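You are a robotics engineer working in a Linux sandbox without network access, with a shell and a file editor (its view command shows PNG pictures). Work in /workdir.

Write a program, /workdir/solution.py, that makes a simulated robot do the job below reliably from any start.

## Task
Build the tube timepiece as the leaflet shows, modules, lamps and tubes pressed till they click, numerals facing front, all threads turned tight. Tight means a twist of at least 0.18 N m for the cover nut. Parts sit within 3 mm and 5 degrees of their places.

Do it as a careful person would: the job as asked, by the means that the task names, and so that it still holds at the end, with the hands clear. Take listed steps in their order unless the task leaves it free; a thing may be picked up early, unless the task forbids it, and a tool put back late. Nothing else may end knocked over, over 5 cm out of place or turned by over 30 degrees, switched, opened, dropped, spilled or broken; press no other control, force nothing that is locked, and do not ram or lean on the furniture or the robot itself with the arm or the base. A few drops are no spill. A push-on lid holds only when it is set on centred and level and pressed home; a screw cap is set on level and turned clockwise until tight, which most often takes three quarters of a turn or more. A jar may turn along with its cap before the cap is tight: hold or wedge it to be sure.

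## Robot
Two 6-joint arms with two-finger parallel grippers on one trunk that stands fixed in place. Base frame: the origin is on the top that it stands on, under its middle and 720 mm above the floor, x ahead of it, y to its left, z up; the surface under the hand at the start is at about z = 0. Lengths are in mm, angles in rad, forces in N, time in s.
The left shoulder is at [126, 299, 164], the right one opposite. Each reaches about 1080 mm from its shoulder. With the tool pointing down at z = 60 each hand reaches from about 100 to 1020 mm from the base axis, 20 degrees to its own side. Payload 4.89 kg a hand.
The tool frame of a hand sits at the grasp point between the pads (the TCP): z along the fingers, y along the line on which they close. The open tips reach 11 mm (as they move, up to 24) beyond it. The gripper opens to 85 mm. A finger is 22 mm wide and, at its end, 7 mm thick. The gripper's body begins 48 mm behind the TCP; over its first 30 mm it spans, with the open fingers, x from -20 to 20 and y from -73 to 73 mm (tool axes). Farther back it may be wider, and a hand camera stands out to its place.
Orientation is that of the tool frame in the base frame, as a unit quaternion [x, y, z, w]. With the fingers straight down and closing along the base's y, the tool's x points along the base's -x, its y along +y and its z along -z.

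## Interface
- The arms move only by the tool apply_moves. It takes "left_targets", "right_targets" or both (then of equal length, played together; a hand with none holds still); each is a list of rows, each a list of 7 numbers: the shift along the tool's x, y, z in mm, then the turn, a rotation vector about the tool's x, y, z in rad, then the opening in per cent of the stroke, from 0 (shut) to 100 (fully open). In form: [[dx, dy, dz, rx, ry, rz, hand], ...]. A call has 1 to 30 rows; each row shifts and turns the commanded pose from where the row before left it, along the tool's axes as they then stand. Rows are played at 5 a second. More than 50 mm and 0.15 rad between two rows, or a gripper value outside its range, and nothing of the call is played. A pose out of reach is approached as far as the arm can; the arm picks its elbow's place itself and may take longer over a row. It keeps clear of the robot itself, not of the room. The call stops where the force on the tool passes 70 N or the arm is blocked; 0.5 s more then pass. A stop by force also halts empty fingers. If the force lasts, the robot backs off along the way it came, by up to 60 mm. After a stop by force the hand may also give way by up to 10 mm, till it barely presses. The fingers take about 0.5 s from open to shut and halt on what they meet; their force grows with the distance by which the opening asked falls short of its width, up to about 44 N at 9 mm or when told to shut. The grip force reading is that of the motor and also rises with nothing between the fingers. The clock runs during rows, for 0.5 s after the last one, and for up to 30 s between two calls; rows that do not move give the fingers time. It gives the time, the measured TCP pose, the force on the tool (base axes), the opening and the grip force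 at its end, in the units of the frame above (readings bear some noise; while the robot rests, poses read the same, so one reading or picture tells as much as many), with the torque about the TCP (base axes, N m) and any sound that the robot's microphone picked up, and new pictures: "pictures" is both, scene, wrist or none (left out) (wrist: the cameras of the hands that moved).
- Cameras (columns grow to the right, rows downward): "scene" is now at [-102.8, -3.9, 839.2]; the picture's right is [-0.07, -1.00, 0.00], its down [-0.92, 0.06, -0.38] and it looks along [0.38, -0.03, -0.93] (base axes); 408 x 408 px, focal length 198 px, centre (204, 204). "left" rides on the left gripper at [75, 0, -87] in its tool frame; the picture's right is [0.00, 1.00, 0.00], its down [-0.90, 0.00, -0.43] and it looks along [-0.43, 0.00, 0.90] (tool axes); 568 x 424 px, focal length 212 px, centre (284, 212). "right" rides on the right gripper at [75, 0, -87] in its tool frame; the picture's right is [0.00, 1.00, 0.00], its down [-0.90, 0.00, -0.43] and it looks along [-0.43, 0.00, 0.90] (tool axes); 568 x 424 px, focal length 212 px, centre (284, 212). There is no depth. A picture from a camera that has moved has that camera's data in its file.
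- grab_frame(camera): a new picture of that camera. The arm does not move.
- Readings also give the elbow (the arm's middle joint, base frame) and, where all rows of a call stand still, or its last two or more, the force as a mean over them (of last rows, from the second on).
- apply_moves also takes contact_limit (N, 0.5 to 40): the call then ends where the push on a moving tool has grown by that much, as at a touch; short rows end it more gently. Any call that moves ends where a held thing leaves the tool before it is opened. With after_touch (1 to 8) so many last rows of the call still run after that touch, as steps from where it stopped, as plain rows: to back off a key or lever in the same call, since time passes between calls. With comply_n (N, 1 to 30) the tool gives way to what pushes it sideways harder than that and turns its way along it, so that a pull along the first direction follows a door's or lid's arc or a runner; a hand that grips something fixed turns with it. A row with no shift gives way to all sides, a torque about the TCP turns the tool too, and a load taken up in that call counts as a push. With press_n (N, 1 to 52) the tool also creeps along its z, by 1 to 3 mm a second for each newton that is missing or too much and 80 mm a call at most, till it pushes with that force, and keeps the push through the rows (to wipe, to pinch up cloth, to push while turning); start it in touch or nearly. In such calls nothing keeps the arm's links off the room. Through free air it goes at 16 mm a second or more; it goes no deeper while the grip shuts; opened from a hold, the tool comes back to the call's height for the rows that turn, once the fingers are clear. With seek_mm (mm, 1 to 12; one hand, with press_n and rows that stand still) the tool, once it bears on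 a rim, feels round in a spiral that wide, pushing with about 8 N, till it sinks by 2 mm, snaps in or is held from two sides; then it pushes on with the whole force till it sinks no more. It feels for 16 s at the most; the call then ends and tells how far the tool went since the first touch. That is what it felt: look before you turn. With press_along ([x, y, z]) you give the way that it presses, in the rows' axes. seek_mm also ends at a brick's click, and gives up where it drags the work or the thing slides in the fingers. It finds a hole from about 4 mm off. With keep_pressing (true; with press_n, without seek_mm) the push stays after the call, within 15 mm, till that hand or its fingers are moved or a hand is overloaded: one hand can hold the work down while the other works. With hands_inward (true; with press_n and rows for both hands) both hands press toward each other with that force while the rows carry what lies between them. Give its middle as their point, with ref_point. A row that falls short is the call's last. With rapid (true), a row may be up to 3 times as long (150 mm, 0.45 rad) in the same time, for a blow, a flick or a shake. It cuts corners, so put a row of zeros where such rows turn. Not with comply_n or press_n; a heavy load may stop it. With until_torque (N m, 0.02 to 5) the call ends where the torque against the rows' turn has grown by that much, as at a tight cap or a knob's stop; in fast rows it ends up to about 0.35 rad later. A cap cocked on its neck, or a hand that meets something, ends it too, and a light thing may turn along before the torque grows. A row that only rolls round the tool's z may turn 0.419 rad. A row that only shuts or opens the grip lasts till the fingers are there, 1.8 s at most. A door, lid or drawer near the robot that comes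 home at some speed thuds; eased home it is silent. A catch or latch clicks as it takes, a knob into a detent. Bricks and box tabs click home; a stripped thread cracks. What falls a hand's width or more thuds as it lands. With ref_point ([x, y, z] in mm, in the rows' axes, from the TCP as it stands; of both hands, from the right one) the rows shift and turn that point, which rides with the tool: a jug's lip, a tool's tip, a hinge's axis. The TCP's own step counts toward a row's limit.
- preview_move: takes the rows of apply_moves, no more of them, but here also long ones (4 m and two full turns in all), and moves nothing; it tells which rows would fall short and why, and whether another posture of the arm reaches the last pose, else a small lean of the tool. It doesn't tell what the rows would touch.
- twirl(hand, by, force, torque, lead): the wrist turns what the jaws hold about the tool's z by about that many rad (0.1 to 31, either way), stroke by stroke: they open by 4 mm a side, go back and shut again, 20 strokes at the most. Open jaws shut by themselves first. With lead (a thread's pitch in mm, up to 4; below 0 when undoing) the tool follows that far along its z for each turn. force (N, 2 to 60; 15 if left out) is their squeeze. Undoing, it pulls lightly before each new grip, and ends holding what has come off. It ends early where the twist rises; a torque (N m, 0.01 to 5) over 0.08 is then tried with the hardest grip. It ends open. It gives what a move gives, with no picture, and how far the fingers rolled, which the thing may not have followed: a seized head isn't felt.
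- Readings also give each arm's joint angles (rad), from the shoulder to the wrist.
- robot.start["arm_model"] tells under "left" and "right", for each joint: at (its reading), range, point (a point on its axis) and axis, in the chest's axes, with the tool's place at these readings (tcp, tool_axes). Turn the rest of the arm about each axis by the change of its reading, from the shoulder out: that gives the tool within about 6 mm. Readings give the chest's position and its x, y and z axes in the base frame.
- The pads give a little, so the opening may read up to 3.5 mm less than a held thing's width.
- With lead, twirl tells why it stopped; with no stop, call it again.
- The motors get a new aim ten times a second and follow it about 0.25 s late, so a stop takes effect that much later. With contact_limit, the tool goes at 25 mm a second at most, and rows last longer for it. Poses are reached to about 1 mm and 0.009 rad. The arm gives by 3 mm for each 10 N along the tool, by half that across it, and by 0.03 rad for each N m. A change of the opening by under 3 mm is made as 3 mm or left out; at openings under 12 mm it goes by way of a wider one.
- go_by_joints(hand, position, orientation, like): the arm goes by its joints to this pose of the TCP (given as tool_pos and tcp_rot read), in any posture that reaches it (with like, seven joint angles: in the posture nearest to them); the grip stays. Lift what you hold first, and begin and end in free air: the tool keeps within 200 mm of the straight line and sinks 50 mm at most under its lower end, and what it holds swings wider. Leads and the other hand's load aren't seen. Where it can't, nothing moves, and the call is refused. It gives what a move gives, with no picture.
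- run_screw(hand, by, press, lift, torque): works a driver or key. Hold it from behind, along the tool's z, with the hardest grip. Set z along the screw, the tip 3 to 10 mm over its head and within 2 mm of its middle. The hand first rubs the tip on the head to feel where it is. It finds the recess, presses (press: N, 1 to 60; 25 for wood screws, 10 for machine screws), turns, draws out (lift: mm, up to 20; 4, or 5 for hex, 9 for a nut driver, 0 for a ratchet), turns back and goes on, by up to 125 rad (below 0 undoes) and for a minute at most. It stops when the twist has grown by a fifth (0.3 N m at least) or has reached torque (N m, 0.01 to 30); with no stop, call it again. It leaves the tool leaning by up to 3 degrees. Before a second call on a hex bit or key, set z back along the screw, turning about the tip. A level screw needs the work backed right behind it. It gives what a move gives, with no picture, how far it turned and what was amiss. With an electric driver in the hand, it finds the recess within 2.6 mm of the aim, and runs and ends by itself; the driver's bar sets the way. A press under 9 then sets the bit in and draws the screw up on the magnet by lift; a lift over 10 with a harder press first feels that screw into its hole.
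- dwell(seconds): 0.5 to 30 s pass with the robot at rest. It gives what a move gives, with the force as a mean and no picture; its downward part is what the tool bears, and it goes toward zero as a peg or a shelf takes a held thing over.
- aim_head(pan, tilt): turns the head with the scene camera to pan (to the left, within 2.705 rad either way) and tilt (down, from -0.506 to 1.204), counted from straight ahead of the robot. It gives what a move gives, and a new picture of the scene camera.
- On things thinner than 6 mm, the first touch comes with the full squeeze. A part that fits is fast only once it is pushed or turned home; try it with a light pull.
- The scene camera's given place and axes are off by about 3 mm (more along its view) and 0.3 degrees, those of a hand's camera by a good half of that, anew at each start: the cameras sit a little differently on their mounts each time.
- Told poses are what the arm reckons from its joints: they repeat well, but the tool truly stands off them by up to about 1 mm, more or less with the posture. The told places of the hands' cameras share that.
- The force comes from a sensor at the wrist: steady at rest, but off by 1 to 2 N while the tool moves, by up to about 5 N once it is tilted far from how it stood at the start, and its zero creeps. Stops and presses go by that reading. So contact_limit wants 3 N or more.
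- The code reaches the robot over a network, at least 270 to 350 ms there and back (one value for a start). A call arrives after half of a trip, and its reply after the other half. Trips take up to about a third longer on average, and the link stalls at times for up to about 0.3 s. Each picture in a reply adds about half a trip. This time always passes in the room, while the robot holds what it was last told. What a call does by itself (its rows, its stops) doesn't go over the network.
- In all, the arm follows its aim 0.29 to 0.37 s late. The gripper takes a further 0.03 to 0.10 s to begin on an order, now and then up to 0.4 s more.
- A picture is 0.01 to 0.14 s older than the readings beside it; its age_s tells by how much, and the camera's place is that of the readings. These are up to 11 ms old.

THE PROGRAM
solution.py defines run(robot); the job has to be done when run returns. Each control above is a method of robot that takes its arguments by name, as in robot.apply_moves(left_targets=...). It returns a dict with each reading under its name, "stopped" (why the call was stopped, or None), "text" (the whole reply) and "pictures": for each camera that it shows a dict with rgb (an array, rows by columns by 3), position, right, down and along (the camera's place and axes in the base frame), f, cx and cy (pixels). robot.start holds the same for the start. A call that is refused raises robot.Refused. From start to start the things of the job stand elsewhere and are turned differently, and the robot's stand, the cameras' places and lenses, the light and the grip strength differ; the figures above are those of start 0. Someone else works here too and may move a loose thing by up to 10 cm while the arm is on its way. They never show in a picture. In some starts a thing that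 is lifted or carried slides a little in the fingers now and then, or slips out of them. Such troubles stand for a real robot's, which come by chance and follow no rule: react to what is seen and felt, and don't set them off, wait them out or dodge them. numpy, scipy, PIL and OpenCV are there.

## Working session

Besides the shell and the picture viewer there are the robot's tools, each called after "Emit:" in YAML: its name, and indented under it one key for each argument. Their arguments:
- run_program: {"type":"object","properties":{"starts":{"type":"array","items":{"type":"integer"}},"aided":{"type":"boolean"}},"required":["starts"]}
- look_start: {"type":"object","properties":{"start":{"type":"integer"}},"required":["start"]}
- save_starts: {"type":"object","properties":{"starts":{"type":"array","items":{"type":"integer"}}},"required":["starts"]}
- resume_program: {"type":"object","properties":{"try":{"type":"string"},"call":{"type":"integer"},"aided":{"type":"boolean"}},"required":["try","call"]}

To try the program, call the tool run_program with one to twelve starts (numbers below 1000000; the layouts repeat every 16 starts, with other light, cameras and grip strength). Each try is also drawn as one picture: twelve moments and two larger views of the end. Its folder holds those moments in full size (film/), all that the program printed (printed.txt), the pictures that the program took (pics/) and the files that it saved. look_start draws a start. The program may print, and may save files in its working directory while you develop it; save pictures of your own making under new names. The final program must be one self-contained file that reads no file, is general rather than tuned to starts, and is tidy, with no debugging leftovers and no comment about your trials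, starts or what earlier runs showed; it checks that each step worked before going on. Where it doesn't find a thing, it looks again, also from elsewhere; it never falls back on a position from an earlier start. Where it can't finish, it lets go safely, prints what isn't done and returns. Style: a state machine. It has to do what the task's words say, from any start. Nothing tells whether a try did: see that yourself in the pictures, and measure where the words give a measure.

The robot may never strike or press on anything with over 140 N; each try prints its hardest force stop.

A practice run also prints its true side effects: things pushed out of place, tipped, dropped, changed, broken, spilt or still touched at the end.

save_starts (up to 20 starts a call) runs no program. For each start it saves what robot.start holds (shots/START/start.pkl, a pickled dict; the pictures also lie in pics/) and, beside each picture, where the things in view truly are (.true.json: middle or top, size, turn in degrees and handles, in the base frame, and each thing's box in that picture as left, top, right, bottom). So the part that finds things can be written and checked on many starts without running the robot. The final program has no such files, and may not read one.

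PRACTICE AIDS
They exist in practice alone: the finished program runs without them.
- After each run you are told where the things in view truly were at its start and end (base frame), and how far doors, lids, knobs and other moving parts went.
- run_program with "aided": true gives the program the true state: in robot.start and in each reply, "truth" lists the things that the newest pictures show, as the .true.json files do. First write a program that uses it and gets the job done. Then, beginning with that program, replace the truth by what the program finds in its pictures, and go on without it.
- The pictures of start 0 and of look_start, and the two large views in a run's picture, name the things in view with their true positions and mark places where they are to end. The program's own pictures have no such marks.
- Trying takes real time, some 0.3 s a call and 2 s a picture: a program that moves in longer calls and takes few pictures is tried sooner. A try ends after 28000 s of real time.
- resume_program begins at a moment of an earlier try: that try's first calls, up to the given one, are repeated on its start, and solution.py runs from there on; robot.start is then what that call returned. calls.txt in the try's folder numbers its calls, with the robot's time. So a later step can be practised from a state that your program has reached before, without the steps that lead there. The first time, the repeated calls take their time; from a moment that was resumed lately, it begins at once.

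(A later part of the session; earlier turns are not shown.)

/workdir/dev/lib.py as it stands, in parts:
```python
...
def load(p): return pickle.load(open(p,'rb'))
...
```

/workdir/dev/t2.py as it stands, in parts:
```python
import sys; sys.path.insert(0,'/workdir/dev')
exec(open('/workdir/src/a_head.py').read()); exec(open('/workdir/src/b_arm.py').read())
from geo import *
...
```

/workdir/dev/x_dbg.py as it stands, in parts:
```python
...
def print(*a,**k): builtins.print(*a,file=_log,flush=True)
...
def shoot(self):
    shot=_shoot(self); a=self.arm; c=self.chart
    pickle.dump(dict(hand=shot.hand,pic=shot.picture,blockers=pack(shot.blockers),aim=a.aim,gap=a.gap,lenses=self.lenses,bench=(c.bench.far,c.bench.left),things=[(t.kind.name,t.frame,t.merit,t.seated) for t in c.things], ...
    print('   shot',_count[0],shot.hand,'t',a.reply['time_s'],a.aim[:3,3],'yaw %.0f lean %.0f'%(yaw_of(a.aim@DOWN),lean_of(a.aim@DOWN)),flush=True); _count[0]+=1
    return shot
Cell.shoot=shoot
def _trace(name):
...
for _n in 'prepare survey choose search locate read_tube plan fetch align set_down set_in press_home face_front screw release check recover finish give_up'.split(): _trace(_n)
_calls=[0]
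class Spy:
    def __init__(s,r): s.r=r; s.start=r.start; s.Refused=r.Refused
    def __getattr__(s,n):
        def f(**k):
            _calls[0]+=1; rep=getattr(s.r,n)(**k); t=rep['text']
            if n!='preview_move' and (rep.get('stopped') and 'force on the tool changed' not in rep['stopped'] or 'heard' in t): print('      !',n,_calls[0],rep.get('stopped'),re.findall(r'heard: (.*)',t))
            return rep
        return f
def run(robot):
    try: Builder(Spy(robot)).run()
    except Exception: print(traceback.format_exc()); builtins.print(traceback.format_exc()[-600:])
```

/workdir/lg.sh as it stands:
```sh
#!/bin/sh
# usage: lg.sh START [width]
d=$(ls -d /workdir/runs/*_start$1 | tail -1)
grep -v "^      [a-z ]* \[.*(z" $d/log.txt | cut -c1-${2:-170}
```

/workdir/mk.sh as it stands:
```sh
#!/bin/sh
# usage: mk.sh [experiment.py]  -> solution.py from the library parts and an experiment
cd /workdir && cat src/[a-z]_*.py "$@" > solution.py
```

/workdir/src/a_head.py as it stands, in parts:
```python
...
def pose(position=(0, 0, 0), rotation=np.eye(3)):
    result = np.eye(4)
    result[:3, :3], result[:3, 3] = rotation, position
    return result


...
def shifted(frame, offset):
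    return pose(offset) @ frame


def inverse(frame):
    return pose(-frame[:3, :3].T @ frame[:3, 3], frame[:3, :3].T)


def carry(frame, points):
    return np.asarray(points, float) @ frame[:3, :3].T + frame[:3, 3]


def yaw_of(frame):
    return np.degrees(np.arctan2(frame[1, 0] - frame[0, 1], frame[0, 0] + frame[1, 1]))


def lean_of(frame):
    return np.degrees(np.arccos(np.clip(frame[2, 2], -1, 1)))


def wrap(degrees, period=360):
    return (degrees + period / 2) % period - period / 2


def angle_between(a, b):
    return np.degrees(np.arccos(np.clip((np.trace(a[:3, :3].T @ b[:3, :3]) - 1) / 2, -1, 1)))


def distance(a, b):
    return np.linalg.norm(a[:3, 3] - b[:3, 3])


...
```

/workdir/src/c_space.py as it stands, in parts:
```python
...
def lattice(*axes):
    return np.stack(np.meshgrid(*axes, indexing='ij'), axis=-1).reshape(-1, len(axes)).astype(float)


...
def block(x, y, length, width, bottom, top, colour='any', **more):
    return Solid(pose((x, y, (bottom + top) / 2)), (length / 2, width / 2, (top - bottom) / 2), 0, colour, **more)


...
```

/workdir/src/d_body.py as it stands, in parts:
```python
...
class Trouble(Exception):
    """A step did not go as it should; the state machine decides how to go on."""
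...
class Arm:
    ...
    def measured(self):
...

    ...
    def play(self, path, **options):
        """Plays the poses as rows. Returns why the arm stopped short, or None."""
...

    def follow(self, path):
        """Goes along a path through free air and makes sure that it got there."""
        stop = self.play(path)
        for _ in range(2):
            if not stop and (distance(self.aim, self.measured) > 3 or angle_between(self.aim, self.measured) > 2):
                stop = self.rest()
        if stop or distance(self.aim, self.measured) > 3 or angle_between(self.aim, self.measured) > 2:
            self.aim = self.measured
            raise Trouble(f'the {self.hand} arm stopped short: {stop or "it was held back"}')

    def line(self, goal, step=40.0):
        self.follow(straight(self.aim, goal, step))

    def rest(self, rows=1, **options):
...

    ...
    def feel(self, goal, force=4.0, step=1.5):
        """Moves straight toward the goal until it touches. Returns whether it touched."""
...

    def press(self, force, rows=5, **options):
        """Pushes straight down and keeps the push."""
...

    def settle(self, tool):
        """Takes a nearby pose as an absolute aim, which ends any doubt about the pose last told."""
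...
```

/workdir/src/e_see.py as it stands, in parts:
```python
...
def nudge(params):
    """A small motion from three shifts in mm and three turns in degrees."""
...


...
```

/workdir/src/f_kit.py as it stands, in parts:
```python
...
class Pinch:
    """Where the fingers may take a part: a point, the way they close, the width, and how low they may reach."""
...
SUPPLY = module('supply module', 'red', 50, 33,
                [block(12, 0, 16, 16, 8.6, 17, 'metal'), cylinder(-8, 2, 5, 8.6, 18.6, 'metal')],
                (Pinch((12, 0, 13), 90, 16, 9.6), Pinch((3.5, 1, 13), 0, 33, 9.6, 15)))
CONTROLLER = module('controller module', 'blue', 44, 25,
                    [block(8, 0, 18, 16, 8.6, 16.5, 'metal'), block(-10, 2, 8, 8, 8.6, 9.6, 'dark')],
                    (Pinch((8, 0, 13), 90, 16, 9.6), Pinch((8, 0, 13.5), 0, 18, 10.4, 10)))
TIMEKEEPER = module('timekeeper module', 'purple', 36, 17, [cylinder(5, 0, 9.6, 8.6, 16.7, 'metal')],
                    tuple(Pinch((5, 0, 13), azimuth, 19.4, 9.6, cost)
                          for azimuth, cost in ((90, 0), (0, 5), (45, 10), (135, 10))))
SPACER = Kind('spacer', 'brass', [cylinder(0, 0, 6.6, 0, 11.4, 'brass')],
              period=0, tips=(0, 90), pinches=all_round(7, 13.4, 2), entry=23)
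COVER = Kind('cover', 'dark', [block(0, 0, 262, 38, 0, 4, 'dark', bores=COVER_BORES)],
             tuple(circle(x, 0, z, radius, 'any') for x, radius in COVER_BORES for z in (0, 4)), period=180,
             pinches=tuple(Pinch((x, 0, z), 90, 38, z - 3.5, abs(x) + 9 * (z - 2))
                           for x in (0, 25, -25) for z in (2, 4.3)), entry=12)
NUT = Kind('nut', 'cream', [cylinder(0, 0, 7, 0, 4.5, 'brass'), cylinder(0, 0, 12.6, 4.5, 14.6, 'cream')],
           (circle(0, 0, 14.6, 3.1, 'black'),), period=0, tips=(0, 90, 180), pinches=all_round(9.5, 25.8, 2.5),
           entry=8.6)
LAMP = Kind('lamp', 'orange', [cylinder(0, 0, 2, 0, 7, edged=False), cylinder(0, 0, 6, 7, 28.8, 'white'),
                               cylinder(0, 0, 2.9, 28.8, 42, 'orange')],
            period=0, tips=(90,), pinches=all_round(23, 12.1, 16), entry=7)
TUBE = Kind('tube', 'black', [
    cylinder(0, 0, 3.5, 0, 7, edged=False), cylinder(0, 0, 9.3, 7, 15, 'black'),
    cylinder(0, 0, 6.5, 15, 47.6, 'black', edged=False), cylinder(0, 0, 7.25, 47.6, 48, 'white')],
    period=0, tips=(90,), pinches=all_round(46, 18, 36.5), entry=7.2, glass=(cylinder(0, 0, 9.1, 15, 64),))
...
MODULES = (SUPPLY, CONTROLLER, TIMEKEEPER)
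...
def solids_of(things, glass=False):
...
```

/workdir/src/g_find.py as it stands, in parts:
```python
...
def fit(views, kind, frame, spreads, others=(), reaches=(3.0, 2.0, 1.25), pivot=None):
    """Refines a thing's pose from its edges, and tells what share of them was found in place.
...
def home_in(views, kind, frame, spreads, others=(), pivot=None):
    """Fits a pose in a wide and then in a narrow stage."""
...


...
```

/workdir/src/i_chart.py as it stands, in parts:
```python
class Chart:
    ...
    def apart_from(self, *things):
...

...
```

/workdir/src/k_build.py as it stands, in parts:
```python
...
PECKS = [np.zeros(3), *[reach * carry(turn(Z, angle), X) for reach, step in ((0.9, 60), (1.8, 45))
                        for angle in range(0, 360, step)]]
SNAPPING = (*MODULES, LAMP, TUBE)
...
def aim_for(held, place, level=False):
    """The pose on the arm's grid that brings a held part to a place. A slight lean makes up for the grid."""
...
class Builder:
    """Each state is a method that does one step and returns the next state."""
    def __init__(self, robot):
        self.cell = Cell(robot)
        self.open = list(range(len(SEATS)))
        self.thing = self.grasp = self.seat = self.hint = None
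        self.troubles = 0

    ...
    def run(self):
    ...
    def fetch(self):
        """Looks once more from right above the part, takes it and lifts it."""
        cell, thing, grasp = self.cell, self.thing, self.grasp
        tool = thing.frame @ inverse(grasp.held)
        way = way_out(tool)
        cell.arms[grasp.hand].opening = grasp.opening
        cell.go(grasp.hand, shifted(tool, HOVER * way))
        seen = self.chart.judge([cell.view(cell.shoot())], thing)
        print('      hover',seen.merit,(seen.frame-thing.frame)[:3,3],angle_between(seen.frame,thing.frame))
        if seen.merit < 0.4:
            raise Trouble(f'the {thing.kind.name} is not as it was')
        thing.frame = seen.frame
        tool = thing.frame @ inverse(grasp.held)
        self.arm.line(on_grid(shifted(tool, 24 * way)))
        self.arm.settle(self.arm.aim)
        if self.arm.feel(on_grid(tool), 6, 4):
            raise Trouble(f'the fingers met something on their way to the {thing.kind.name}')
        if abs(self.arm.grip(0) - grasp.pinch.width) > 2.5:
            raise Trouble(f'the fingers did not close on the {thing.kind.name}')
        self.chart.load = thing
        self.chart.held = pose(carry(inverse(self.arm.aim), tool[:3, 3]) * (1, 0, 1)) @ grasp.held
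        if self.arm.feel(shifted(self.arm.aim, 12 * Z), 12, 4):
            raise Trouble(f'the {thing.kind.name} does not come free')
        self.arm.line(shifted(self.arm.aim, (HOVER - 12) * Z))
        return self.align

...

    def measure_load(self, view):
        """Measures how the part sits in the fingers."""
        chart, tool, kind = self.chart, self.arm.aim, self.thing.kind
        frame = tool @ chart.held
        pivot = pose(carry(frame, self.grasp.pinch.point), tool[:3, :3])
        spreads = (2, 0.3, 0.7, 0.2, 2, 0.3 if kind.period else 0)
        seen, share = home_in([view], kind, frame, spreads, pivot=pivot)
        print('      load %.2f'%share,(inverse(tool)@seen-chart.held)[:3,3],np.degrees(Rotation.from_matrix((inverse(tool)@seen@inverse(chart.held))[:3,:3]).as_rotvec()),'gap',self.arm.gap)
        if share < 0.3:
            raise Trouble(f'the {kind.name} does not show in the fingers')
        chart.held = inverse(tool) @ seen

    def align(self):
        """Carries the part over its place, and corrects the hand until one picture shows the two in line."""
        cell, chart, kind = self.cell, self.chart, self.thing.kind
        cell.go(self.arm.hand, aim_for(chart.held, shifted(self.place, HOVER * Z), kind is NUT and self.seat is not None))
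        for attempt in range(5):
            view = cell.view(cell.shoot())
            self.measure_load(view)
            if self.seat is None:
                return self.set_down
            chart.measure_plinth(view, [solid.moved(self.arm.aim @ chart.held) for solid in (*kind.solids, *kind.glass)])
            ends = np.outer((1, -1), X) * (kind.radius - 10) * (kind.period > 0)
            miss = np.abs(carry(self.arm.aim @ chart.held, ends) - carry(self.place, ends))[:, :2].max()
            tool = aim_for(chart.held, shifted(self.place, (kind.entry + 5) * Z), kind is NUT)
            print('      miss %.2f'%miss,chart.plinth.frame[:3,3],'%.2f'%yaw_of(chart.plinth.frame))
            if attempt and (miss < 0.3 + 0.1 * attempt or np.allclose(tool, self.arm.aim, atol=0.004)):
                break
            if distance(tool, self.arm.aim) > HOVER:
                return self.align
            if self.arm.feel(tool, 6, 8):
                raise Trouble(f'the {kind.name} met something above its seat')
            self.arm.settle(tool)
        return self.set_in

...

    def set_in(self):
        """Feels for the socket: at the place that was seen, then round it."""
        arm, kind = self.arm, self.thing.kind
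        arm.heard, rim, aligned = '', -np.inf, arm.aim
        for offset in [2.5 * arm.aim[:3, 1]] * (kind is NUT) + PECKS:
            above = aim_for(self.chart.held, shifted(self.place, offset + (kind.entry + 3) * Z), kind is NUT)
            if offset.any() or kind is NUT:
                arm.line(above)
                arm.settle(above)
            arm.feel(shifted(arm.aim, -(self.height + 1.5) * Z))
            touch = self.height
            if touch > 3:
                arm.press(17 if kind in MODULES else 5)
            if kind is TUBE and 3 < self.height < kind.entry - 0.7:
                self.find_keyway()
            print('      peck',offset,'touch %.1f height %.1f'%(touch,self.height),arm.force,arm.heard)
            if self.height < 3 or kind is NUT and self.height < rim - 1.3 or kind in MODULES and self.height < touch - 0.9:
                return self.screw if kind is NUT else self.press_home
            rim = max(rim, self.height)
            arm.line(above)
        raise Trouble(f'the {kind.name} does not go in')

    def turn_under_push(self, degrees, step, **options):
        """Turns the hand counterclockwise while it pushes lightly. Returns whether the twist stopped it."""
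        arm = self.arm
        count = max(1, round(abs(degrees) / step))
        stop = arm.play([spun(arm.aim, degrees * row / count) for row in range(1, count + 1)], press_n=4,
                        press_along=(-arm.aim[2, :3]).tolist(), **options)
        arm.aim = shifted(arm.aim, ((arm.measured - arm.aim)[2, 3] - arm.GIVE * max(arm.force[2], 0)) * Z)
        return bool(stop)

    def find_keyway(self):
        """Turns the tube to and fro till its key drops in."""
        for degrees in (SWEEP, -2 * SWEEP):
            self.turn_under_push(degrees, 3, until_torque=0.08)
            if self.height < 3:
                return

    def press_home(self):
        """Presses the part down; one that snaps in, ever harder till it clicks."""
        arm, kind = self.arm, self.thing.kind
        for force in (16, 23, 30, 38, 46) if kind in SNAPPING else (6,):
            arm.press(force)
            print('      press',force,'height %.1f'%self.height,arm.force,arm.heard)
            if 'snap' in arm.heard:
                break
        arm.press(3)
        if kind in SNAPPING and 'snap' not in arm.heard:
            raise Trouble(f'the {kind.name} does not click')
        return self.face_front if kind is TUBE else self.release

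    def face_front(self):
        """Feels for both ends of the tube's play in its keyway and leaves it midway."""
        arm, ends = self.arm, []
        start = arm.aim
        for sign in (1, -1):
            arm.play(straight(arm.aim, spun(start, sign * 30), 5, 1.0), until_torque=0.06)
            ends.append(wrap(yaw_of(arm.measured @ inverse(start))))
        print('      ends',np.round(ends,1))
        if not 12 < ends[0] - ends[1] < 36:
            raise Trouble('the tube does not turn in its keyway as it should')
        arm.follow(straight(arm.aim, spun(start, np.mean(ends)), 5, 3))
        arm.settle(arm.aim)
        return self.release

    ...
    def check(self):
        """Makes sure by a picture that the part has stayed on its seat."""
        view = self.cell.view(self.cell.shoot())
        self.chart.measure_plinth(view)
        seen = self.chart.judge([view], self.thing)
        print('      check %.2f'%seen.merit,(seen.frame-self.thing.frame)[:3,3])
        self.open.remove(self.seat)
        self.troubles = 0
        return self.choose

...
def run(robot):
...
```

```bash
cd /workdir && python3 - <<'E'
def sub(p,a,b,n=1):
    s=open(p).read(); assert s.count(a)>=1,(p,a); open(p,'w').write(s.replace(a,b) if n==0 else s.replace(a,b,n))
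sub('src/a_head.py',"    return pose(-frame[:3, :3].T @ frame[:3, 3], frame[:3, :3].T)","    return np.linalg.inv(frame)")
sub('src/f_kit.py',"block(8, 0, 18, 16, 8.6, 16.5, 'metal')","block(8, 0, 19.6, 16, 8.6, 16.5, 'metal')")
sub('src/f_kit.py',"Pinch((8, 0, 13.5), 0, 18, 10.4, 10)","Pinch((8, 0, 13.5), 0, 20, 10.4, 10)")
s=open('src/d_body.py').read()
old=s[s.index("    def follow(self, path):"):s.index("    def line(self")]
new='''    def near_aim(self, tolerance):
        return distance(self.aim, self.measured) < tolerance and angle_between(self.aim, self.measured) < tolerance / 2

    def follow(self, path):
        """Goes along a path through free air and makes sure that it got there."""
        stop = self.play(path)
        if not stop and not self.near_aim(3):
            print('      lag',(self.measured-self.aim)[:3,3],angle_between(self.aim,self.measured),len(path))
            stop = self.rest(2)
        if not stop and not self.near_aim(3) and self.near_aim(15):
            print('      off',(self.measured-self.aim)[:3,3],angle_between(self.aim,self.measured),self.reply['text'][-300:])
            self.settle(self.aim)
        if stop or not self.near_aim(3):
            self.aim = self.measured
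            raise Trouble(f'the {self.hand} arm stopped short: {stop or "it was held back"}')

'''
sub('src/d_body.py',old,new)
s=open('src/k_build.py').read()
old=s[s.index("    def measure_load(self, view):"):s.index("    def align(self):")]
new='''    def measure_load(self, view):
        """Measures how the part sits in the fingers: close to how it was taken, unless it has slid."""
        chart, tool, kind = self.chart, self.arm.measured, self.thing.kind
        frame = tool @ self.taken
        pivot = pose(carry(frame, self.grasp.pinch.point), tool[:3, :3])
        seen, share = home_in([view], kind, frame, (1.5, 0.6, 0.25, 0.1, 0.3, 0.5 * (kind.period > 0)), pivot=pivot)
        slid, better = max((home_in([view], kind, pivot @ nudge(np.array(start)) @ inverse(pivot) @ frame,
                                    (3, 0.6, 0.7, 0.1, 4, 4 * (kind.period > 0)), pivot=pivot)
                            for start in lattice([0], [0], [0, 4], [0], (0, -10, 10), (0, -10, 10)[:3 if kind.period else 1])),
                           key=lambda result: result[1])
        def show(F): return '%s %s'%((inverse(tool)@F-self.taken)[:3,3],np.degrees(Rotation.from_matrix((inverse(tool)@F@inverse(self.taken))[:3,:3]).as_rotvec()).round(1))
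        print('      load %.2f'%share,show(seen),'| %.2f'%better,show(slid),'gap',self.arm.gap)
        if better > share + 0.12:
            seen, share, self.taken = slid, better, inverse(tool) @ slid
        if share < 0.3:
            raise Trouble(f'the {kind.name} does not show in the fingers')
        chart.held = inverse(tool) @ seen

'''
sub('src/k_build.py',old,new)
sub('src/k_build.py',"self.thing = self.grasp = self.seat = self.hint = None","self.thing = self.grasp = self.seat = self.taken = self.hint = None")
sub('src/k_build.py',"self.chart.held = pose(carry(inverse(self.arm.aim), tool[:3, 3]) * (1, 0, 1)) @ grasp.held","self.chart.held = self.taken = pose(carry(inverse(self.arm.measured), tool[:3, 3]) * (1, 0, 1)) @ grasp.held")
sub('src/k_build.py',"miss = np.abs(carry(self.arm.aim @ chart.held, ends)","miss = np.abs(carry(self.arm.measured @ chart.held, ends)")
s=open('src/k_build.py').read()
old=s[s.index("    def set_in(self):"):s.index("    def turn_under_push")]
new='''    def set_in(self):
        """Feels for the socket: at the place that was seen, then round it."""
        arm, kind = self.arm, self.thing.kind
        arm.heard, rim = '', -np.inf
        for offset in [2.5 * arm.aim[:3, 1]] * (kind is NUT) + PECKS:
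            above = aim_for(self.chart.held, shifted(self.place, offset + (kind.entry + 3) * Z), kind is NUT)
            if offset.any() or kind is NUT:
                arm.line(above)
                arm.settle(above)
            arm.feel(shifted(arm.aim, -(self.height + 1.5) * Z))
            touch = self.height
            if touch > 3.5:
                arm.press(17 if kind in MODULES else 6)
            if kind is TUBE and self.height > 3.5:
                self.find_keyway()
            print('      peck',offset,'touch %.1f height %.1f'%(touch,self.height),arm.force,arm.heard,(arm.measured@self.chart.held-self.place)[:2,3])
            if kind is NUT and self.height < rim - 1.3:
                return self.screw
            if kind is not NUT and (self.height < 3.5 or self.height < touch - (0.9 if kind in MODULES else 3)):
                return self.press_home
            rim = max(rim, self.height)
            arm.line(above)
        raise Trouble(f'the {kind.name} does not go in')

'''
sub('src/k_build.py',old,new)
sub('src/k_build.py',"            if self.height < 3:\n                return\n","            if self.height < 3.5:\n                return\n")
s=open('src/k_build.py').read()
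old=s[s.index("    def press_home(self):"):s.index("    def face_front")]
new='''    def press_home(self):
        """Presses the part down; one that snaps in, ever harder till it clicks."""
        arm, kind = self.arm, self.thing.kind
        for force in (18, 25, 32, 39, 46) if kind in SNAPPING else (6, 6, 9, 12):
            if kind not in SNAPPING and self.height > 2:
                arm.feel(shifted(arm.aim, -(self.height + 1.5) * Z))
            arm.press(force)
            print('      press',force,'height %.1f'%self.height,arm.force,arm.heard)
            if 'snap' in arm.heard if kind in SNAPPING else self.height < 2:
                arm.press(3)
                return self.face_front if kind is TUBE else self.release
        arm.press(3)
        raise Trouble(f'the {kind.name} does not go home')

'''
sub('src/k_build.py',old,new)
sub('src/k_build.py',"        print('      check %.2f'%seen.merit,(seen.frame-self.thing.frame)[:3,3])","        print('      check %.2f'%seen.merit,(seen.frame-self.thing.frame)[:3,3],'edges %.2f'%fit([view],self.thing.kind,self.thing.frame,(1,1,.3,0,0,.5),solids_of(self.chart.apart_from(self.thing)))[1])")
# debug: truth logging
s=open('dev/x_dbg.py').read()
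s=s.replace("aim=a.aim,gap=a.gap,","aim=a.aim,measured=a.measured,truth=_truth[0],gap=a.gap,")
s=s.replace("    return shot\n","""    if _truth[0] and c.load:
        F=a.measured@_builder[0].taken; mid=carry(F,c.load.kind.middle); name=_names[c.load.kind]
        T=sorted([t for t in _truth[0] if t['name']==name],key=lambda t:np.linalg.norm(t['centre']-mid))
        if T: t=T[0]; print('      TRUE',name,'off(tool)',((t['centre']-mid)@a.measured[:3,:3]).round(1),'dyaw %.0f'%wrap(t['yaw']-yaw_of(F)),'tilt %s/%.0f'%(t['tilt'],lean_of(F)))
        else: print('      TRUE none')
    return shot
""",1)
s=s.replace("_calls=[0]\n","_calls=[0]; _truth=[None]; _builder=[None]\n_names={SUPPLY:'supply module',CONTROLLER:'controller module',TIMEKEEPER:'timekeeper module',SPACER:'cover spacer',COVER:'clock cover',NUT:'cover nut',LAMP:'dot lamp',TUBE:'digit tube'}\n")
s=s.replace("            return rep\n","            if n=='grab_frame' and rep.get('truth'): _truth[0]=rep['truth']['things'] if isinstance(rep['truth'],dict) and 'things' in rep['truth'] else rep['truth']\n            return rep\n")
s=s.replace("    try: Builder(Spy(robot)).run()","    _builder[0]=Builder(Spy(robot))\n    try: _builder[0].run()")
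open('dev/x_dbg.py','w').write(s)
E
./mk.sh dev/x_dbg.py && python3 -c "import solution" ; rm -f log.txt; grep -rn "truth" dev/e2*.py dev/e1*.py | head -5
```

```text
dev/e20.py:6:        rep=robot.grab_frame(camera=h); tr=rep['truth']; tr=tr['things'] if isinstance(tr,dict) else tr
dev/e1.py:4:    print(robot.start.get('truth'))
```

Emit:
run_program:
  starts: [16,25,19,21]
  aided: true

```text
start 16: the program ran to its end; ended at 900 s after 577 calls; force stops 2, the hardest at 70 N; side effects: tc supply is still touched; picture: runs/037_start16/film.png
truly, at the start (base frame, mm): clock plinth middle [188.0, 87.0, 26.0], turned -124.0 degrees; cover spacer middle [312.0, -278.0, 6.0], turned 169.0 degrees; cover spacer middle [289.0, -324.0, 6.0], turned -17.0 degrees; clock cover middle [374.0, 40.0, 14.0], turned -92.0 degrees; supply module middle [257.0, -478.0, 10.0], turned 91.0 degrees; controller module middle [405.0, -255.0, 16.0], turned -92.0 degrees; timekeeper module middle [408.0, -178.0, 16.0], turned -92.0 degrees; cover nut middle [242.0, -156.0, 8.0], turned -41.0 degrees; cover nut middle [310.0, -215.0, 8.0], turned 75.0 degrees; digit tube middle [307.0, 423.0, 39.0], turned -91.0 degrees; digit tube middle [359.0, 422.0, 39.0], turned -56.0 degrees; digit tube middle [306.0, 373.0, 39.0], turned -111.0 degrees; digit tube middle [358.0, 372.0, 39.0], turned -81.0 degrees; digit tube middle [305.0, 323.0, 39.0], turned -131.0 degrees; digit tube middle [357.0, 322.0, 39.0], turned -76.0 degrees; dot lamp middle [304.0, 273.0, 29.0], turned -91.0 degrees
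truly, at the end (base frame, mm): clock plinth middle [210.0, 101.0, 26.0], turned -121.0 degrees; clock cover middle [374.0, 40.0, 14.0], turned -92.0 degrees; supply module middle [232.0, 88.0, 49.0], turned -121.0 degrees; controller module middle [405.0, -255.0, 16.0], turned -92.0 degrees; timekeeper module middle [408.0, -178.0, 16.0], turned -92.0 degrees; cover rest middle [374.0, 40.0, 6.0], turned -92.0 degrees; tube holder middle [331.0, 348.0, 7.0], turned -91.0 degrees; leaflet middle [539.0, -50.0, 133.0], turned -90.0 degrees; module holder middle [405.0, -252.0, 7.0], turned -92.0 degrees

start 25: the program ran to its end; ended at 412 s after 215 calls; force stops 0; side effects: tc controller is still touched; picture: runs/037_start25/film.png
truly, at the start (base frame, mm): clock plinth middle [171.0, -100.0, 26.0], turned 63.0 degrees; cover spacer middle [312.0, 65.0, 6.0], turned -127.0 degrees; clock cover middle [402.0, 20.0, 14.0], turned -90.0 degrees; supply module middle [405.0, -338.0, 17.0], turned -90.0 degrees; controller module middle [405.0, -268.0, 16.0], turned -90.0 degrees; timekeeper module middle [405.0, -190.0, 16.0], turned -90.0 degrees; cover nut middle [349.0, -331.0, 8.0], turned -14.0 degrees; cover nut middle [331.0, -206.0, 8.0], turned -64.0 degrees; digit tube middle [287.0, 322.0, 39.0], turned -38.0 degrees; digit tube middle [301.0, 274.0, 39.0], turned -63.0 degrees; digit tube middle [266.0, 211.0, 39.0], turned -113.0 degrees; digit tube middle [316.0, 226.0, 39.0], turned -58.0 degrees; dot lamp middle [281.0, 163.0, 29.0], turned -73.0 degrees; dot lamp middle [331.0, 178.0, 29.0], turned -73.0 degrees; leaflet middle [539.0, -50.0, 133.0], turned -90.0 degrees; leaflet middle [541.0, 395.0, 133.0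], turned 90.0 degrees
truly, at the end (base frame, mm): clock plinth middle [167.0, -98.0, 73.0], turned 64.0 degrees; cover spacer middle [254.0, 100.0, 6.0], turned -76.0 degrees; cover spacer middle [312.0, 65.0, 6.0], turned -127.0 degrees; clock cover middle [402.0, 20.0, 14.0], turned -90.0 degrees; supply module middle [123.0, -160.0, 97.0], turned 64.0 degrees; controller module middle [156.0, -92.0, 97.0], turned 65.0 degrees; timekeeper module middle [405.0, -207.0, 16.0], turned -89.0 degrees; cover nut middle [349.0, -331.0, 8.0], turned -14.0 degrees; cover nut middle [331.0, -206.0, 8.0], turned -64.0 degrees; digit tube middle [237.0, 306.0, 39.0], turned -73.0 degrees; digit tube middle [252.0, 259.0, 39.0], turned -93.0 degrees; digit tube middle [301.0, 274.0, 39.0], turned -63.0 degrees; digit tube middle [266.0, 211.0, 39.0], turned -113.0 degrees; digit tube middle [316.0, 226.0, 39.0], turned -58.0 degrees; dot lamp middle [281.0, 163.0, 29.0], turned -73.0 degrees; dot lamp middle [331.0, 178.0, 29.0], turned -73.0 degrees

start 19: the program ran to its end; ended at 470 s after 243 calls; force stops 0; side effects: tc controller is still touched; picture: runs/037_start19/film.png
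truly, at the start (base frame, mm): clock plinth middle [220.0, 118.0, 26.0], turned 112.0 degrees; cover spacer middle [210.0, -385.0, 6.0], turned 172.0 degrees; cover spacer middle [263.0, -60.0, 6.0], turned -37.0 degrees; clock cover middle [384.0, 94.0, 14.0], turned -98.0 degrees; supply module middle [405.0, -288.0, 17.0], turned -90.0 degrees; controller module middle [405.0, -218.0, 16.0], turned -90.0 degrees; timekeeper module middle [405.0, -140.0, 16.0], turned -90.0 degrees; cover nut middle [268.0, -101.0, 8.0], turned -23.0 degrees; cover nut middle [351.0, -192.0, 8.0], turned 67.0 degrees; digit tube middle [294.0, 445.0, 39.0], turned -74.0 degrees; digit tube middle [343.0, 460.0, 39.0], turned -39.0 degrees; digit tube middle [308.0, 397.0, 39.0], turned -94.0 degrees; digit tube middle [358.0, 412.0, 39.0], turned -64.0 degrees; digit tube middle [322.0, 349.0, 39.0], turned -114.0 degrees; digit tube middle [372.0, 364.0, 39.0], turned -59.0 degrees; dot lamp middle [336.0, 302.0, 29.0], turned -74.0 degrees
truly, at the end (base frame, mm): clock plinth middle [220.0, 119.0, 26.0], turned 112.0 degrees; cover spacer middle [263.0, -60.0, 6.0], turned -37.0 degrees; clock cover middle [384.0, 94.0, 14.0], turned -98.0 degrees; supply module middle [226.0, 41.0, 39.0], turned 112.0 degrees; controller module middle [200.0, 112.0, 45.0], turned 112.0 degrees; timekeeper module middle [405.0, -140.0, 16.0], turned -90.0 degrees; cover nut middle [268.0, -101.0, 8.0], turned -23.0 degrees; cover nut middle [351.0, -192.0, 8.0], turned 67.0 degrees; digit tube middle [294.0, 445.0, 39.0], turned -74.0 degrees; digit tube middle [343.0, 460.0, 39.0], turned -39.0 degrees; digit tube middle [308.0, 397.0, 39.0], turned -94.0 degrees; digit tube middle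 [322.0, 349.0, 39.0], turned -114.0 degrees; digit tube middle [372.0, 364.0, 39.0], turned -59.0 degrees; dot lamp middle [336.0, 302.0, 29.0], turned -74.0 degrees; dot lamp middle [386.0, 316.0, 29.0], turned -74.0 degrees; cover rest middle [384.0, 94.0, 6.0], turned -98.0 degrees

start 21: the program ran to its end; ended at 1215 s after 692 calls; force stops 0; side effects: tc cover is still touched; tc lamp0 is still touched; picture: runs/037_start21/film.png
truly, at the start (base frame, mm): clock plinth middle [130.0, -135.0, 26.0], turned 7.0 degrees; clock cover middle [402.0, 20.0, 14.0], turned -90.0 degrees; supply module middle [335.0, -345.0, 17.0], turned -114.0 degrees; controller module middle [364.0, -281.0, 16.0], turned -114.0 degrees; timekeeper module middle [396.0, -210.0, 16.0], turned -114.0 degrees; digit tube middle [256.0, 310.0, 39.0], turned -98.0 degrees; digit tube middle [308.0, 302.0, 39.0], turned -63.0 degrees; digit tube middle [300.0, 253.0, 39.0], turned -88.0 degrees; leaflet middle [541.0, 395.0, 133.0], turned 90.0 degrees; leaflet middle [551.0, -46.0, 133.0], turned -87.0 degrees; hood nut middle [725.0, 296.0, 125.0], turned 90.0 degrees; inlet hood middle [725.0, 230.0, 127.0], turned 90.0 degrees; fleece cassette middle [725.0, 230.0, 100.0], turned 90.0 degrees; new cassette middle [725.0, 230.0, 80.0], turned 90.0 degrees; yellow scrap tray middle [725.0, 470.0, 13.0], turned 90.0 degrees; hood nut middle [725.0, 164.0, 125.0], turned 90.0 degrees
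truly, at the end (base frame, mm): clock plinth middle [135.0, -135.0, 26.0], turned 7.0 degrees; clock cover middle [138.0, -154.0, 42.0], turned -173.0 degrees; supply module middle [58.0, -120.0, 39.0], turned 6.0 degrees; controller module middle [133.0, -111.0, 38.0], turned 7.0 degrees; timekeeper module middle [202.0, -103.0, 38.0], turned 7.0 degrees; cover nut middle [18.0, -168.0, 51.0], turned -115.0 degrees; digit tube middle [249.0, 260.0, 39.0], turned -119.0 degrees; digit tube middle [300.0, 253.0, 39.0], turned -89.0 degrees; dot lamp middle [108.0, -151.0, 59.0], turned 22.0 degrees; module holder middle [365.0, -279.0, 7.0], turned -114.0 degrees; cover rest middle [402.0, 20.0, 6.0], turned -90.0 degrees; tube holder middle [270.0, 232.0, 7.0], turned -99.0 degrees; leaflet middle [551.0, -46.0, 133.0], turned -87.0 degrees
```

```bash
cd /workdir; ./lg.sh 16 190 | grep -v "shot " | sed -n '4,50p'; echo; ./lg.sh 16 190 | grep "!" | cut -c1-150 | head
```

```text
[survey] t 108.9 call 46 cpu 12.5 plinth [188.  87.   0.] y-124 t0 m0.53; tube hol [331. 348.   0.] y-91 t0 m0.00; cover [373.  40.  12.] y88 t0 m0.73; cover re [373.  40.   0.] y88 t0 m0.00
[locate] t 134.3 call 53 cpu 1.5 supply module [ 256.83 -477.01    0.  ] y91 t0 m0.83
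[plan] t 134.3 call 53 cpu 0.0 left seat 0 cost 26 lean 6/6 open 29
      hover 0.8215055951863979 [-1.31  0.25  0.  ] 0.36959920554115777
[fetch] t 174.8 call 66 cpu 1.0 
      TRUE supply module off(tool) [-1.3  0.1  0.3] dyaw 1 tilt 1/0
      load 0.68 [-1.11  0.73  0.24] [-0.   0.4  0.3] | 0.74 [-2.12  0.8   1.61] [0.  0.  0.1] gap 16.1
      miss 1.02 [187.02  87.72   0.24] -124.32
      TRUE supply module off(tool) [-1.6 -0.2 -0.2] dyaw 1 tilt 1/1
      load 0.76 [-1.12  0.95 -0.05] [-0.   0.1  0. ] | 0.77 [-0.94  0.92 -0.29] [ 0.1  0.1 -0. ] gap 16.1
      miss 0.49 [187.23  88.08   0.  ] -124.27
      TRUE supply module off(tool) [-1.6 -0.2  0.8] dyaw -0 tilt 2/1
      load 0.77 [-0.94  0.68  0.  ] [0.  0.1 0.4] | 0.79 [-0.83  0.69 -0.1 ] [0.  0.3 0.4] gap 16.1
      miss 0.48 [187.25  87.99   0.09] -124.32
[align] t 189.1 call 75 cpu 1.6 
      peck [0. 0. 0.] touch 7.6 height 6.0 [-3.7 -0.7 16.8]  [-0.26 -0.71]
[set_in] t 193.9 call 77 cpu 0.0 
      press 18 height 5.2 [-6.9 -0.6 19.7] 
      press 25 height 1.1 [-8.3  1.5 22.3] 
      press 32 height 1.0 [-9.4  3.6 32. ] 
      press 39 height -0.6 [-9.9  4.6 35.8] 
      press 46 height -1.3 [-10.7   5.9  44.6] 
[press_home] t 205.4 call 83 cpu 0.0 
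press_home: the supply module does not go home
[recover] t 209.8 call 85 cpu 0.0 
      TRUE supply module off(tool) [-2.1  0.3 -3.2] dyaw 1 tilt 5/1
      load 0.44 [-2.74  0.08 -1.49] [-0.  -1.7 -0.1] | 0.64 [-2.21  0.38 -3.7 ] [-0.  -4.4 -0.5] gap 16.1
[align] t 212.2 call 88 cpu 0.9 
align: the plinth does not show
[recover] t 218.1 call 90 cpu 0.0 
      TRUE supply module off(tool) [ 0.1 -1.1  0.7] dyaw -0 tilt 1/1
      load 0.65 [ 0.38 -0.07 -0.22] [ 0.   0.4 -0.3] | 0.71 [ 1.52 -0.09 -1.6 ] [ 0.   1.5 -0.4] gap 16.1
      miss 47.08 [169.71  38.11   0.71] -121.34
[align] t 220.7 call 93 cpu 0.9 
      TRUE supply module off(tool) [ 0.1 -1.   0.9] dyaw -0 tilt 2/1
      load 0.61 [ 0.08  0.18 -0.03] [0.  0.  0.6] | 0.69 [ 1.41  0.09 -1.25] [-0.2  2.  -0.3] gap 16.1
      miss 0.74 [170.09  38.21   0.11] -121.49
      TRUE supply module off(tool) [-0.1 -0.5  0.1] dyaw -1 tilt 1/1
      load 0.64 [ 0.41  0.01 -0.07] [-0.   0.4  0.4] | 0.67 [ 1.39 -0.12 -1.2 ] [-0.   1.3 -0.1] gap 16.1
      miss 0.27 [170.07  38.1    0.24] -121.38
[align] t 229.4 call 99 cpu 1.1 
      peck [0. 0. 0.] touch 8.3 height 8.2 [-3.   3.8 16.9]  [ 0.23 -0.21]
      peck [0.9 0.  0. ] touch 8.0 height 8.0 [-3.   4.3 16.9]  [ 0.99 -0.31]
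      peck [0.45 0.78 0.  ] touch 8.0 height 8.0 [-2.4  3.6 17.5]  [0.73 0.23]
      peck [-0.45  0.78  0.  ] touch 8.1 height 8.0 [-2.9  3.4 17.1]  [-0.06  0.22]
      peck [-0.9  0.   0. ] touch 7.9 height 7.9 [-2.4  4.4 17.7]  [-0.66  0.36]
      peck [-0.45 -0.78  0.  ] touch 8.3 height 8.3 [-2.3  3.6 16.8]  [-0.08 -0.75]

      ! apply_moves 236 stopped in row 4 (left hand): the force on the tool passed its limit at 70 N (the readings are from after the stop); the comma
      ! apply_moves 393 stopped in row 5 (left hand): the force on the tool passed its limit at 70 N (the readings are from after the stop); the comma
```

```bash
cd /workdir && ./lg.sh 25 190 | grep -v "shot " | sed -n '5,62p'
```

```text
left joints allow a turn about the tool's z of: [2.967, -2.967]
chest position: [0.1, 0.1, 164.0]
chest axes: [[1.0, 0.0, 0.0], [0.0, 1.0, 0.0], [0.0, 0.0, 1.0]]
head pan, tilt: [0.002, 1.148]
[prepare] t 11.3 call 8 cpu 0.4 
left lens [-1.19 -1.31  0.28] [ 0.01  0.22 -0.09] 1.0024061338937225 0.8114563517226802
right lens [3.45 2.   1.99] [-0.04 -0.14 -0.1 ] 0.9976962353198379 0.8154726662719558
[survey] t 112.5 call 48 cpu 13.7 plinth [171. -98.   0.] y62 t0 m0.56; tube hol [285. 243.   0.] y-73 t0 m0.00; cover [402.  21.  12.] y90 t0 m0.72; cover re [402.  21.   0.] y90 t0 m0.00; 
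[locate] t 131.6 call 54 cpu 1.6 supply module [ 406.05 -337.39    7.  ] y-90 t0 m0.86
[plan] t 131.6 call 54 cpu 0.0 right seat 0 cost 19 lean 0/0 open 46
      hover 0.8518599597897001 [ 0.18  0.27 -0.  ] 0.4148210401715371
[fetch] t 147.8 call 63 cpu 0.1 
      TRUE supply module off(tool) [ 0.2  1.4 -0.2] dyaw 0 tilt 1/1
      load 0.82 [ 0.13 -0.07  0.74] [-0.   0.2  0.2] | 0.82 [-0.35  0.02  1.78] [-0.   0.8 -0. ] gap 32.8
      miss 0.52 [170.96 -98.78   0.29] 62.42
      TRUE supply module off(tool) [0.3 0.6 0.3] dyaw 0 tilt 1/1
      load 0.61 [ 0.88 -0.5  -0.09] [-0.   0.  -0.5] | 0.66 [-0.19 -0.25  1.41] [-0.3  0.2 -0.2] gap 32.8
      miss 0.92 [171.1  -98.74   0.14] 62.43
      TRUE supply module off(tool) [0.3 0.6 0.2] dyaw -0 tilt 1/1
      load 0.63 [ 0.8  -0.38 -0.16] [-0.   0.  -0.8] | 0.66 [-0.38 -0.18  1.49] [-0.   0.4 -0.3] gap 32.8
      miss 0.18 [170.81 -98.92   0.23] 62.43
[align] t 163.2 call 72 cpu 1.7 
      peck [0. 0. 0.] touch 6.6 height 4.3 [-2.4 -2.8 15.1]  [0.15 0.54]
[set_in] t 168.6 call 74 cpu 0.0 
      press 18 height 4.2 [-2.8 -3.9 18.5] 
      press 25 height 4.2 [-4.  -2.  24.2] 
      ! apply_moves 77 None ['snap']
      press 32 height 0.4 [-5.8 -7.2 30.7] snap
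[press_home] t 176.8 call 78 cpu 0.0 
[release] t 181.3 call 81 cpu 0.0 
      check 0.28 [-0.79  0.48  0.  ] edges 0.64
[check] t 181.3 call 82 cpu 0.3 
[locate] t 193.5 call 88 cpu 1.4 controller module [ 405.   -269.21   10.55] y-88 t13 m0.57
[plan] t 193.5 call 88 cpu 0.0 right seat 1 cost 29 lean 13/0 open 33
      hover 0.601037715787219 [0.46 0.37 0.  ] 0.32695024786742594
[fetch] t 206.2 call 95 cpu 0.1 
fetch: the fingers did not close on the controller module
[recover] t 212.3 call 98 cpu 0.0 
the timekeeper module is no longer where it was
[locate] t 220.7 call 104 cpu 1.8 controller module [ 405.66 -283.92    7.  ] y-89 t0 m0.76
[plan] t 220.7 call 104 cpu 0.0 right seat 1 cost 16 lean 0/0 open 33
      hover 0.7191805053690161 [0.   0.18 0.  ] 0.08483378520699658
[fetch] t 236.9 call 113 cpu 0.1 
      TRUE controller module off(tool) [ 0.4 -0.3  1.3] dyaw -0 tilt 1/0
      load 0.59 [ 0.8  -0.56  0.66] [0.  0.1 0.5] | 0.80 [-3.32 -0.5   4.62] [ 0.8 -9.   0.3] gap 20.0
      miss 2.59 [170.41 -98.74  -0.08] 62.26
      TRUE controller module off(tool) [ 2.3  0.  -3.3] dyaw 1 tilt 9/0
      load 0.58 [ 0.01  0.26 -0.16] [0.  0.  0.2] | 0.57 [ 0.26 -0.04  0.66] [0.3 3.  0.2] gap 20.0
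      miss 0.62 [170.4  -99.07  -0.13] 62.27
      TRUE controller module off(tool) [ 2.3  0.5 -3.4] dyaw 0 tilt 9/0
      load 0.57 [ 0.14  0.17 -0.2 ] [0. 0. 0.] | 0.60 [-0.44  0.44  0.02] [-0.3 -1.3  0.4] gap 20.0
      miss 0.52 [170.51 -99.1   -0.22] 62.28
[align] t 252.0 call 122 cpu 1.5 
      peck [0. 0. 0.] touch 4.3 height 4.2 [-2.5 -4.5 17.5]  [ 0.19 -0.25]
      peck [0.9 0.  0. ] touch 4.3 height 4.3 [-2.2 -4.8 17.7]  [0.92 0.01]
      peck [0.45 0.78 0.  ] touch 4.6 height 4.6 [-1.6 -4.  14.6]  [0.27 0.91]
      peck [-0.45  0.78  0.  ] touch 4.0 height 4.0 [-5.1 -4.8 17.5]  [-0.78  0.34]
      peck [-0.9  0.   0. ] touch 4.0 height 3.9 [-3.  -4.5 17.1]  [-0.67 -0.52]
```

```bash
cd /workdir && ./lg.sh 19 190 | grep -v "shot " | grep -v "^[a-z_ ]*: \[\|^time_s\|^left_\|^right_\|^chest\|^head\|joints allow" | sed -n '5,48p'; ./lg.sh 19 190 | grep -v "shot " | tail -12
```

```text
[locate] t 133.3 call 52 cpu 1.6 supply module [ 405.86 -288.22    7.  ] y-90 t0 m0.85
[plan] t 133.3 call 52 cpu 0.0 right seat 0 cost 19 lean 0/0 open 46
      hover 0.8757211857648631 [0.05 0.19 0.  ] 0.3461601891109816
[fetch] t 148.4 call 61 cpu 0.1 
      TRUE supply module off(tool) [-0.3  0.5  0.4] dyaw -0 tilt 1/1
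      load 0.81 [1.53 1.47 0.46] [ 0.   0.1 -0.1] | 0.82 [1.45 1.42 0.98] [ 0.2  1.1 -0. ] gap 32.7
      miss 0.99 [222.34 118.27   0.69] 111.98
      TRUE supply module off(tool) [ 0.3 -0.1 -0.2] dyaw 0 tilt 1/1
      load 0.65 [1.28 1.46 0.59] [0.  0.2 0.3] | 0.73 [1.17 1.36 1.39] [ 0.2  2.1 -0.3] gap 32.7
      miss 0.68 [222.27 117.93   0.72] 111.99
      TRUE supply module off(tool) [ 0.1 -0.1 -0.3] dyaw 1 tilt 0/1
      load 0.66 [1.75 1.32 0.6 ] [0.  0.2 0.3] | 0.76 [1.4  1.28 1.71] [-0.1  1.9 -0.5] gap 32.7
      miss 0.26 [222.56 118.11   0.62] 111.99
[align] t 165.0 call 70 cpu 1.8 
      peck [0. 0. 0.] touch 6.3 height 5.1 [-2.9 -4.6 16.8]  [-0.41 -0.29]
[set_in] t 170.6 call 72 cpu 0.0 
      press 18 height 5.1 [-2.7 -4.3 16.8] 
      press 25 height 2.3 [-3.8 -5.3 22.7] 
      press 32 height 2.2 [-5.3 -7.8 32.5] 
      ! apply_moves 76 None ['snap']
      press 39 height -1.3 [-5.2 -9.5 38.1] snap
[press_home] t 180.5 call 77 cpu 0.0 
[release] t 184.5 call 80 cpu 0.0 
      check 0.36 [-1.09 -0.42  0.  ] edges 0.71
[check] t 184.5 call 81 cpu 0.3 
[locate] t 197.6 call 87 cpu 1.4 controller module [ 405.74 -218.06    7.  ] y-90 t0 m0.72
[plan] t 197.6 call 87 cpu 0.0 right seat 1 cost 16 lean 0/0 open 33
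      hover 0.7082383617666739 [0.24 0.03 0.  ] 0.033879728647893737
[fetch] t 212.9 call 96 cpu 0.1 
      TRUE controller module off(tool) [ 0.8 -0.7  0. ] dyaw 0 tilt 1/1
      load 0.75 [ 2.47 -0.02  0.23] [-0.   0.1  0.2] | 0.82 [0.37 0.05 0.53] [-0.1 -9.4 -0.2] gap 20.1
      miss 3.45 [221.76 117.89  -0.09] 111.99
      TRUE controller module off(tool) [ 0.6 -0.9 -0.2] dyaw -0 tilt 1/1
      load 0.47 [ 2.94 -0.38 -0.02] [-0.  -0.   0.5] | 0.61 [ 0.27 -0.26  1.97] [-0.7 -7.  -1. ] gap 20.1
      miss 1.80 [221.78 117.67  -0.02] 112.03
      TRUE controller module off(tool) [-1.2 -0.8 -2.2] dyaw -1 tilt 6/1
      load 0.68 [-0.62  0.41  0.09] [ 0.  -0.   0.4] | 0.75 [-1.86  1.35  2.51] [-0.2  1.4  0.4] gap 20.1
      miss 0.78 [221.73 117.87   0.38] 112.02
      TRUE controller module off(tool) [-1.4 -0.8 -2.3] dyaw -1 tilt 6/1
      load 0.55 [-0.7   1.69  0.28] [ 0.  -0.   0.6] | 0.69 [-1.93  1.71  1.18] [ 0.1 -2.3  1.7] gap 20.1
      miss 1.38 [221.93 117.75   0.39] 112.02
      TRUE controller module off(tool) [ 0.1 -2.3 -3.3] dyaw 1 tilt 9/0
      load 0.48 [ 0.53 -0.83 -0.5 ] [-0.   0.  -1.2] | 0.65 [-0.26 -0.35  1.46] [ 0.5  2.4 -1. ] gap 20.1
      miss 0.76 [221.89 117.79   0.37] 112.04
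[align] t 454.4 call 236 cpu 1.0 
      peck [0. 0. 0.] touch 2.8 height 2.8 [-0.8 -0.6  1.6]  [-0.52 -0.23]
[set_in] t 458.0 call 237 cpu 0.0 
      press 18 height 2.7 [-3.7 -4.2 19.7] 
      press 25 height 2.4 [-4.3 -5.6 24.4] 
      press 32 height 2.3 [-5.2 -7.5 31.9] 
      press 39 height 2.3 [-5.7 -9.2 39. ] 
      press 46 height 2.2 [ -6.5 -11.2  46.2] 
[press_home] t 470.1 call 243 cpu 0.0 
press_home: the controller module does not go home
[give_up] t 470.1 call 243 cpu 0.0 
Not done: controller module, timekeeper module, spacer, spacer, cover, nut, nut, lamp, lamp, tube, tube, tube, tube, tube, tube
```

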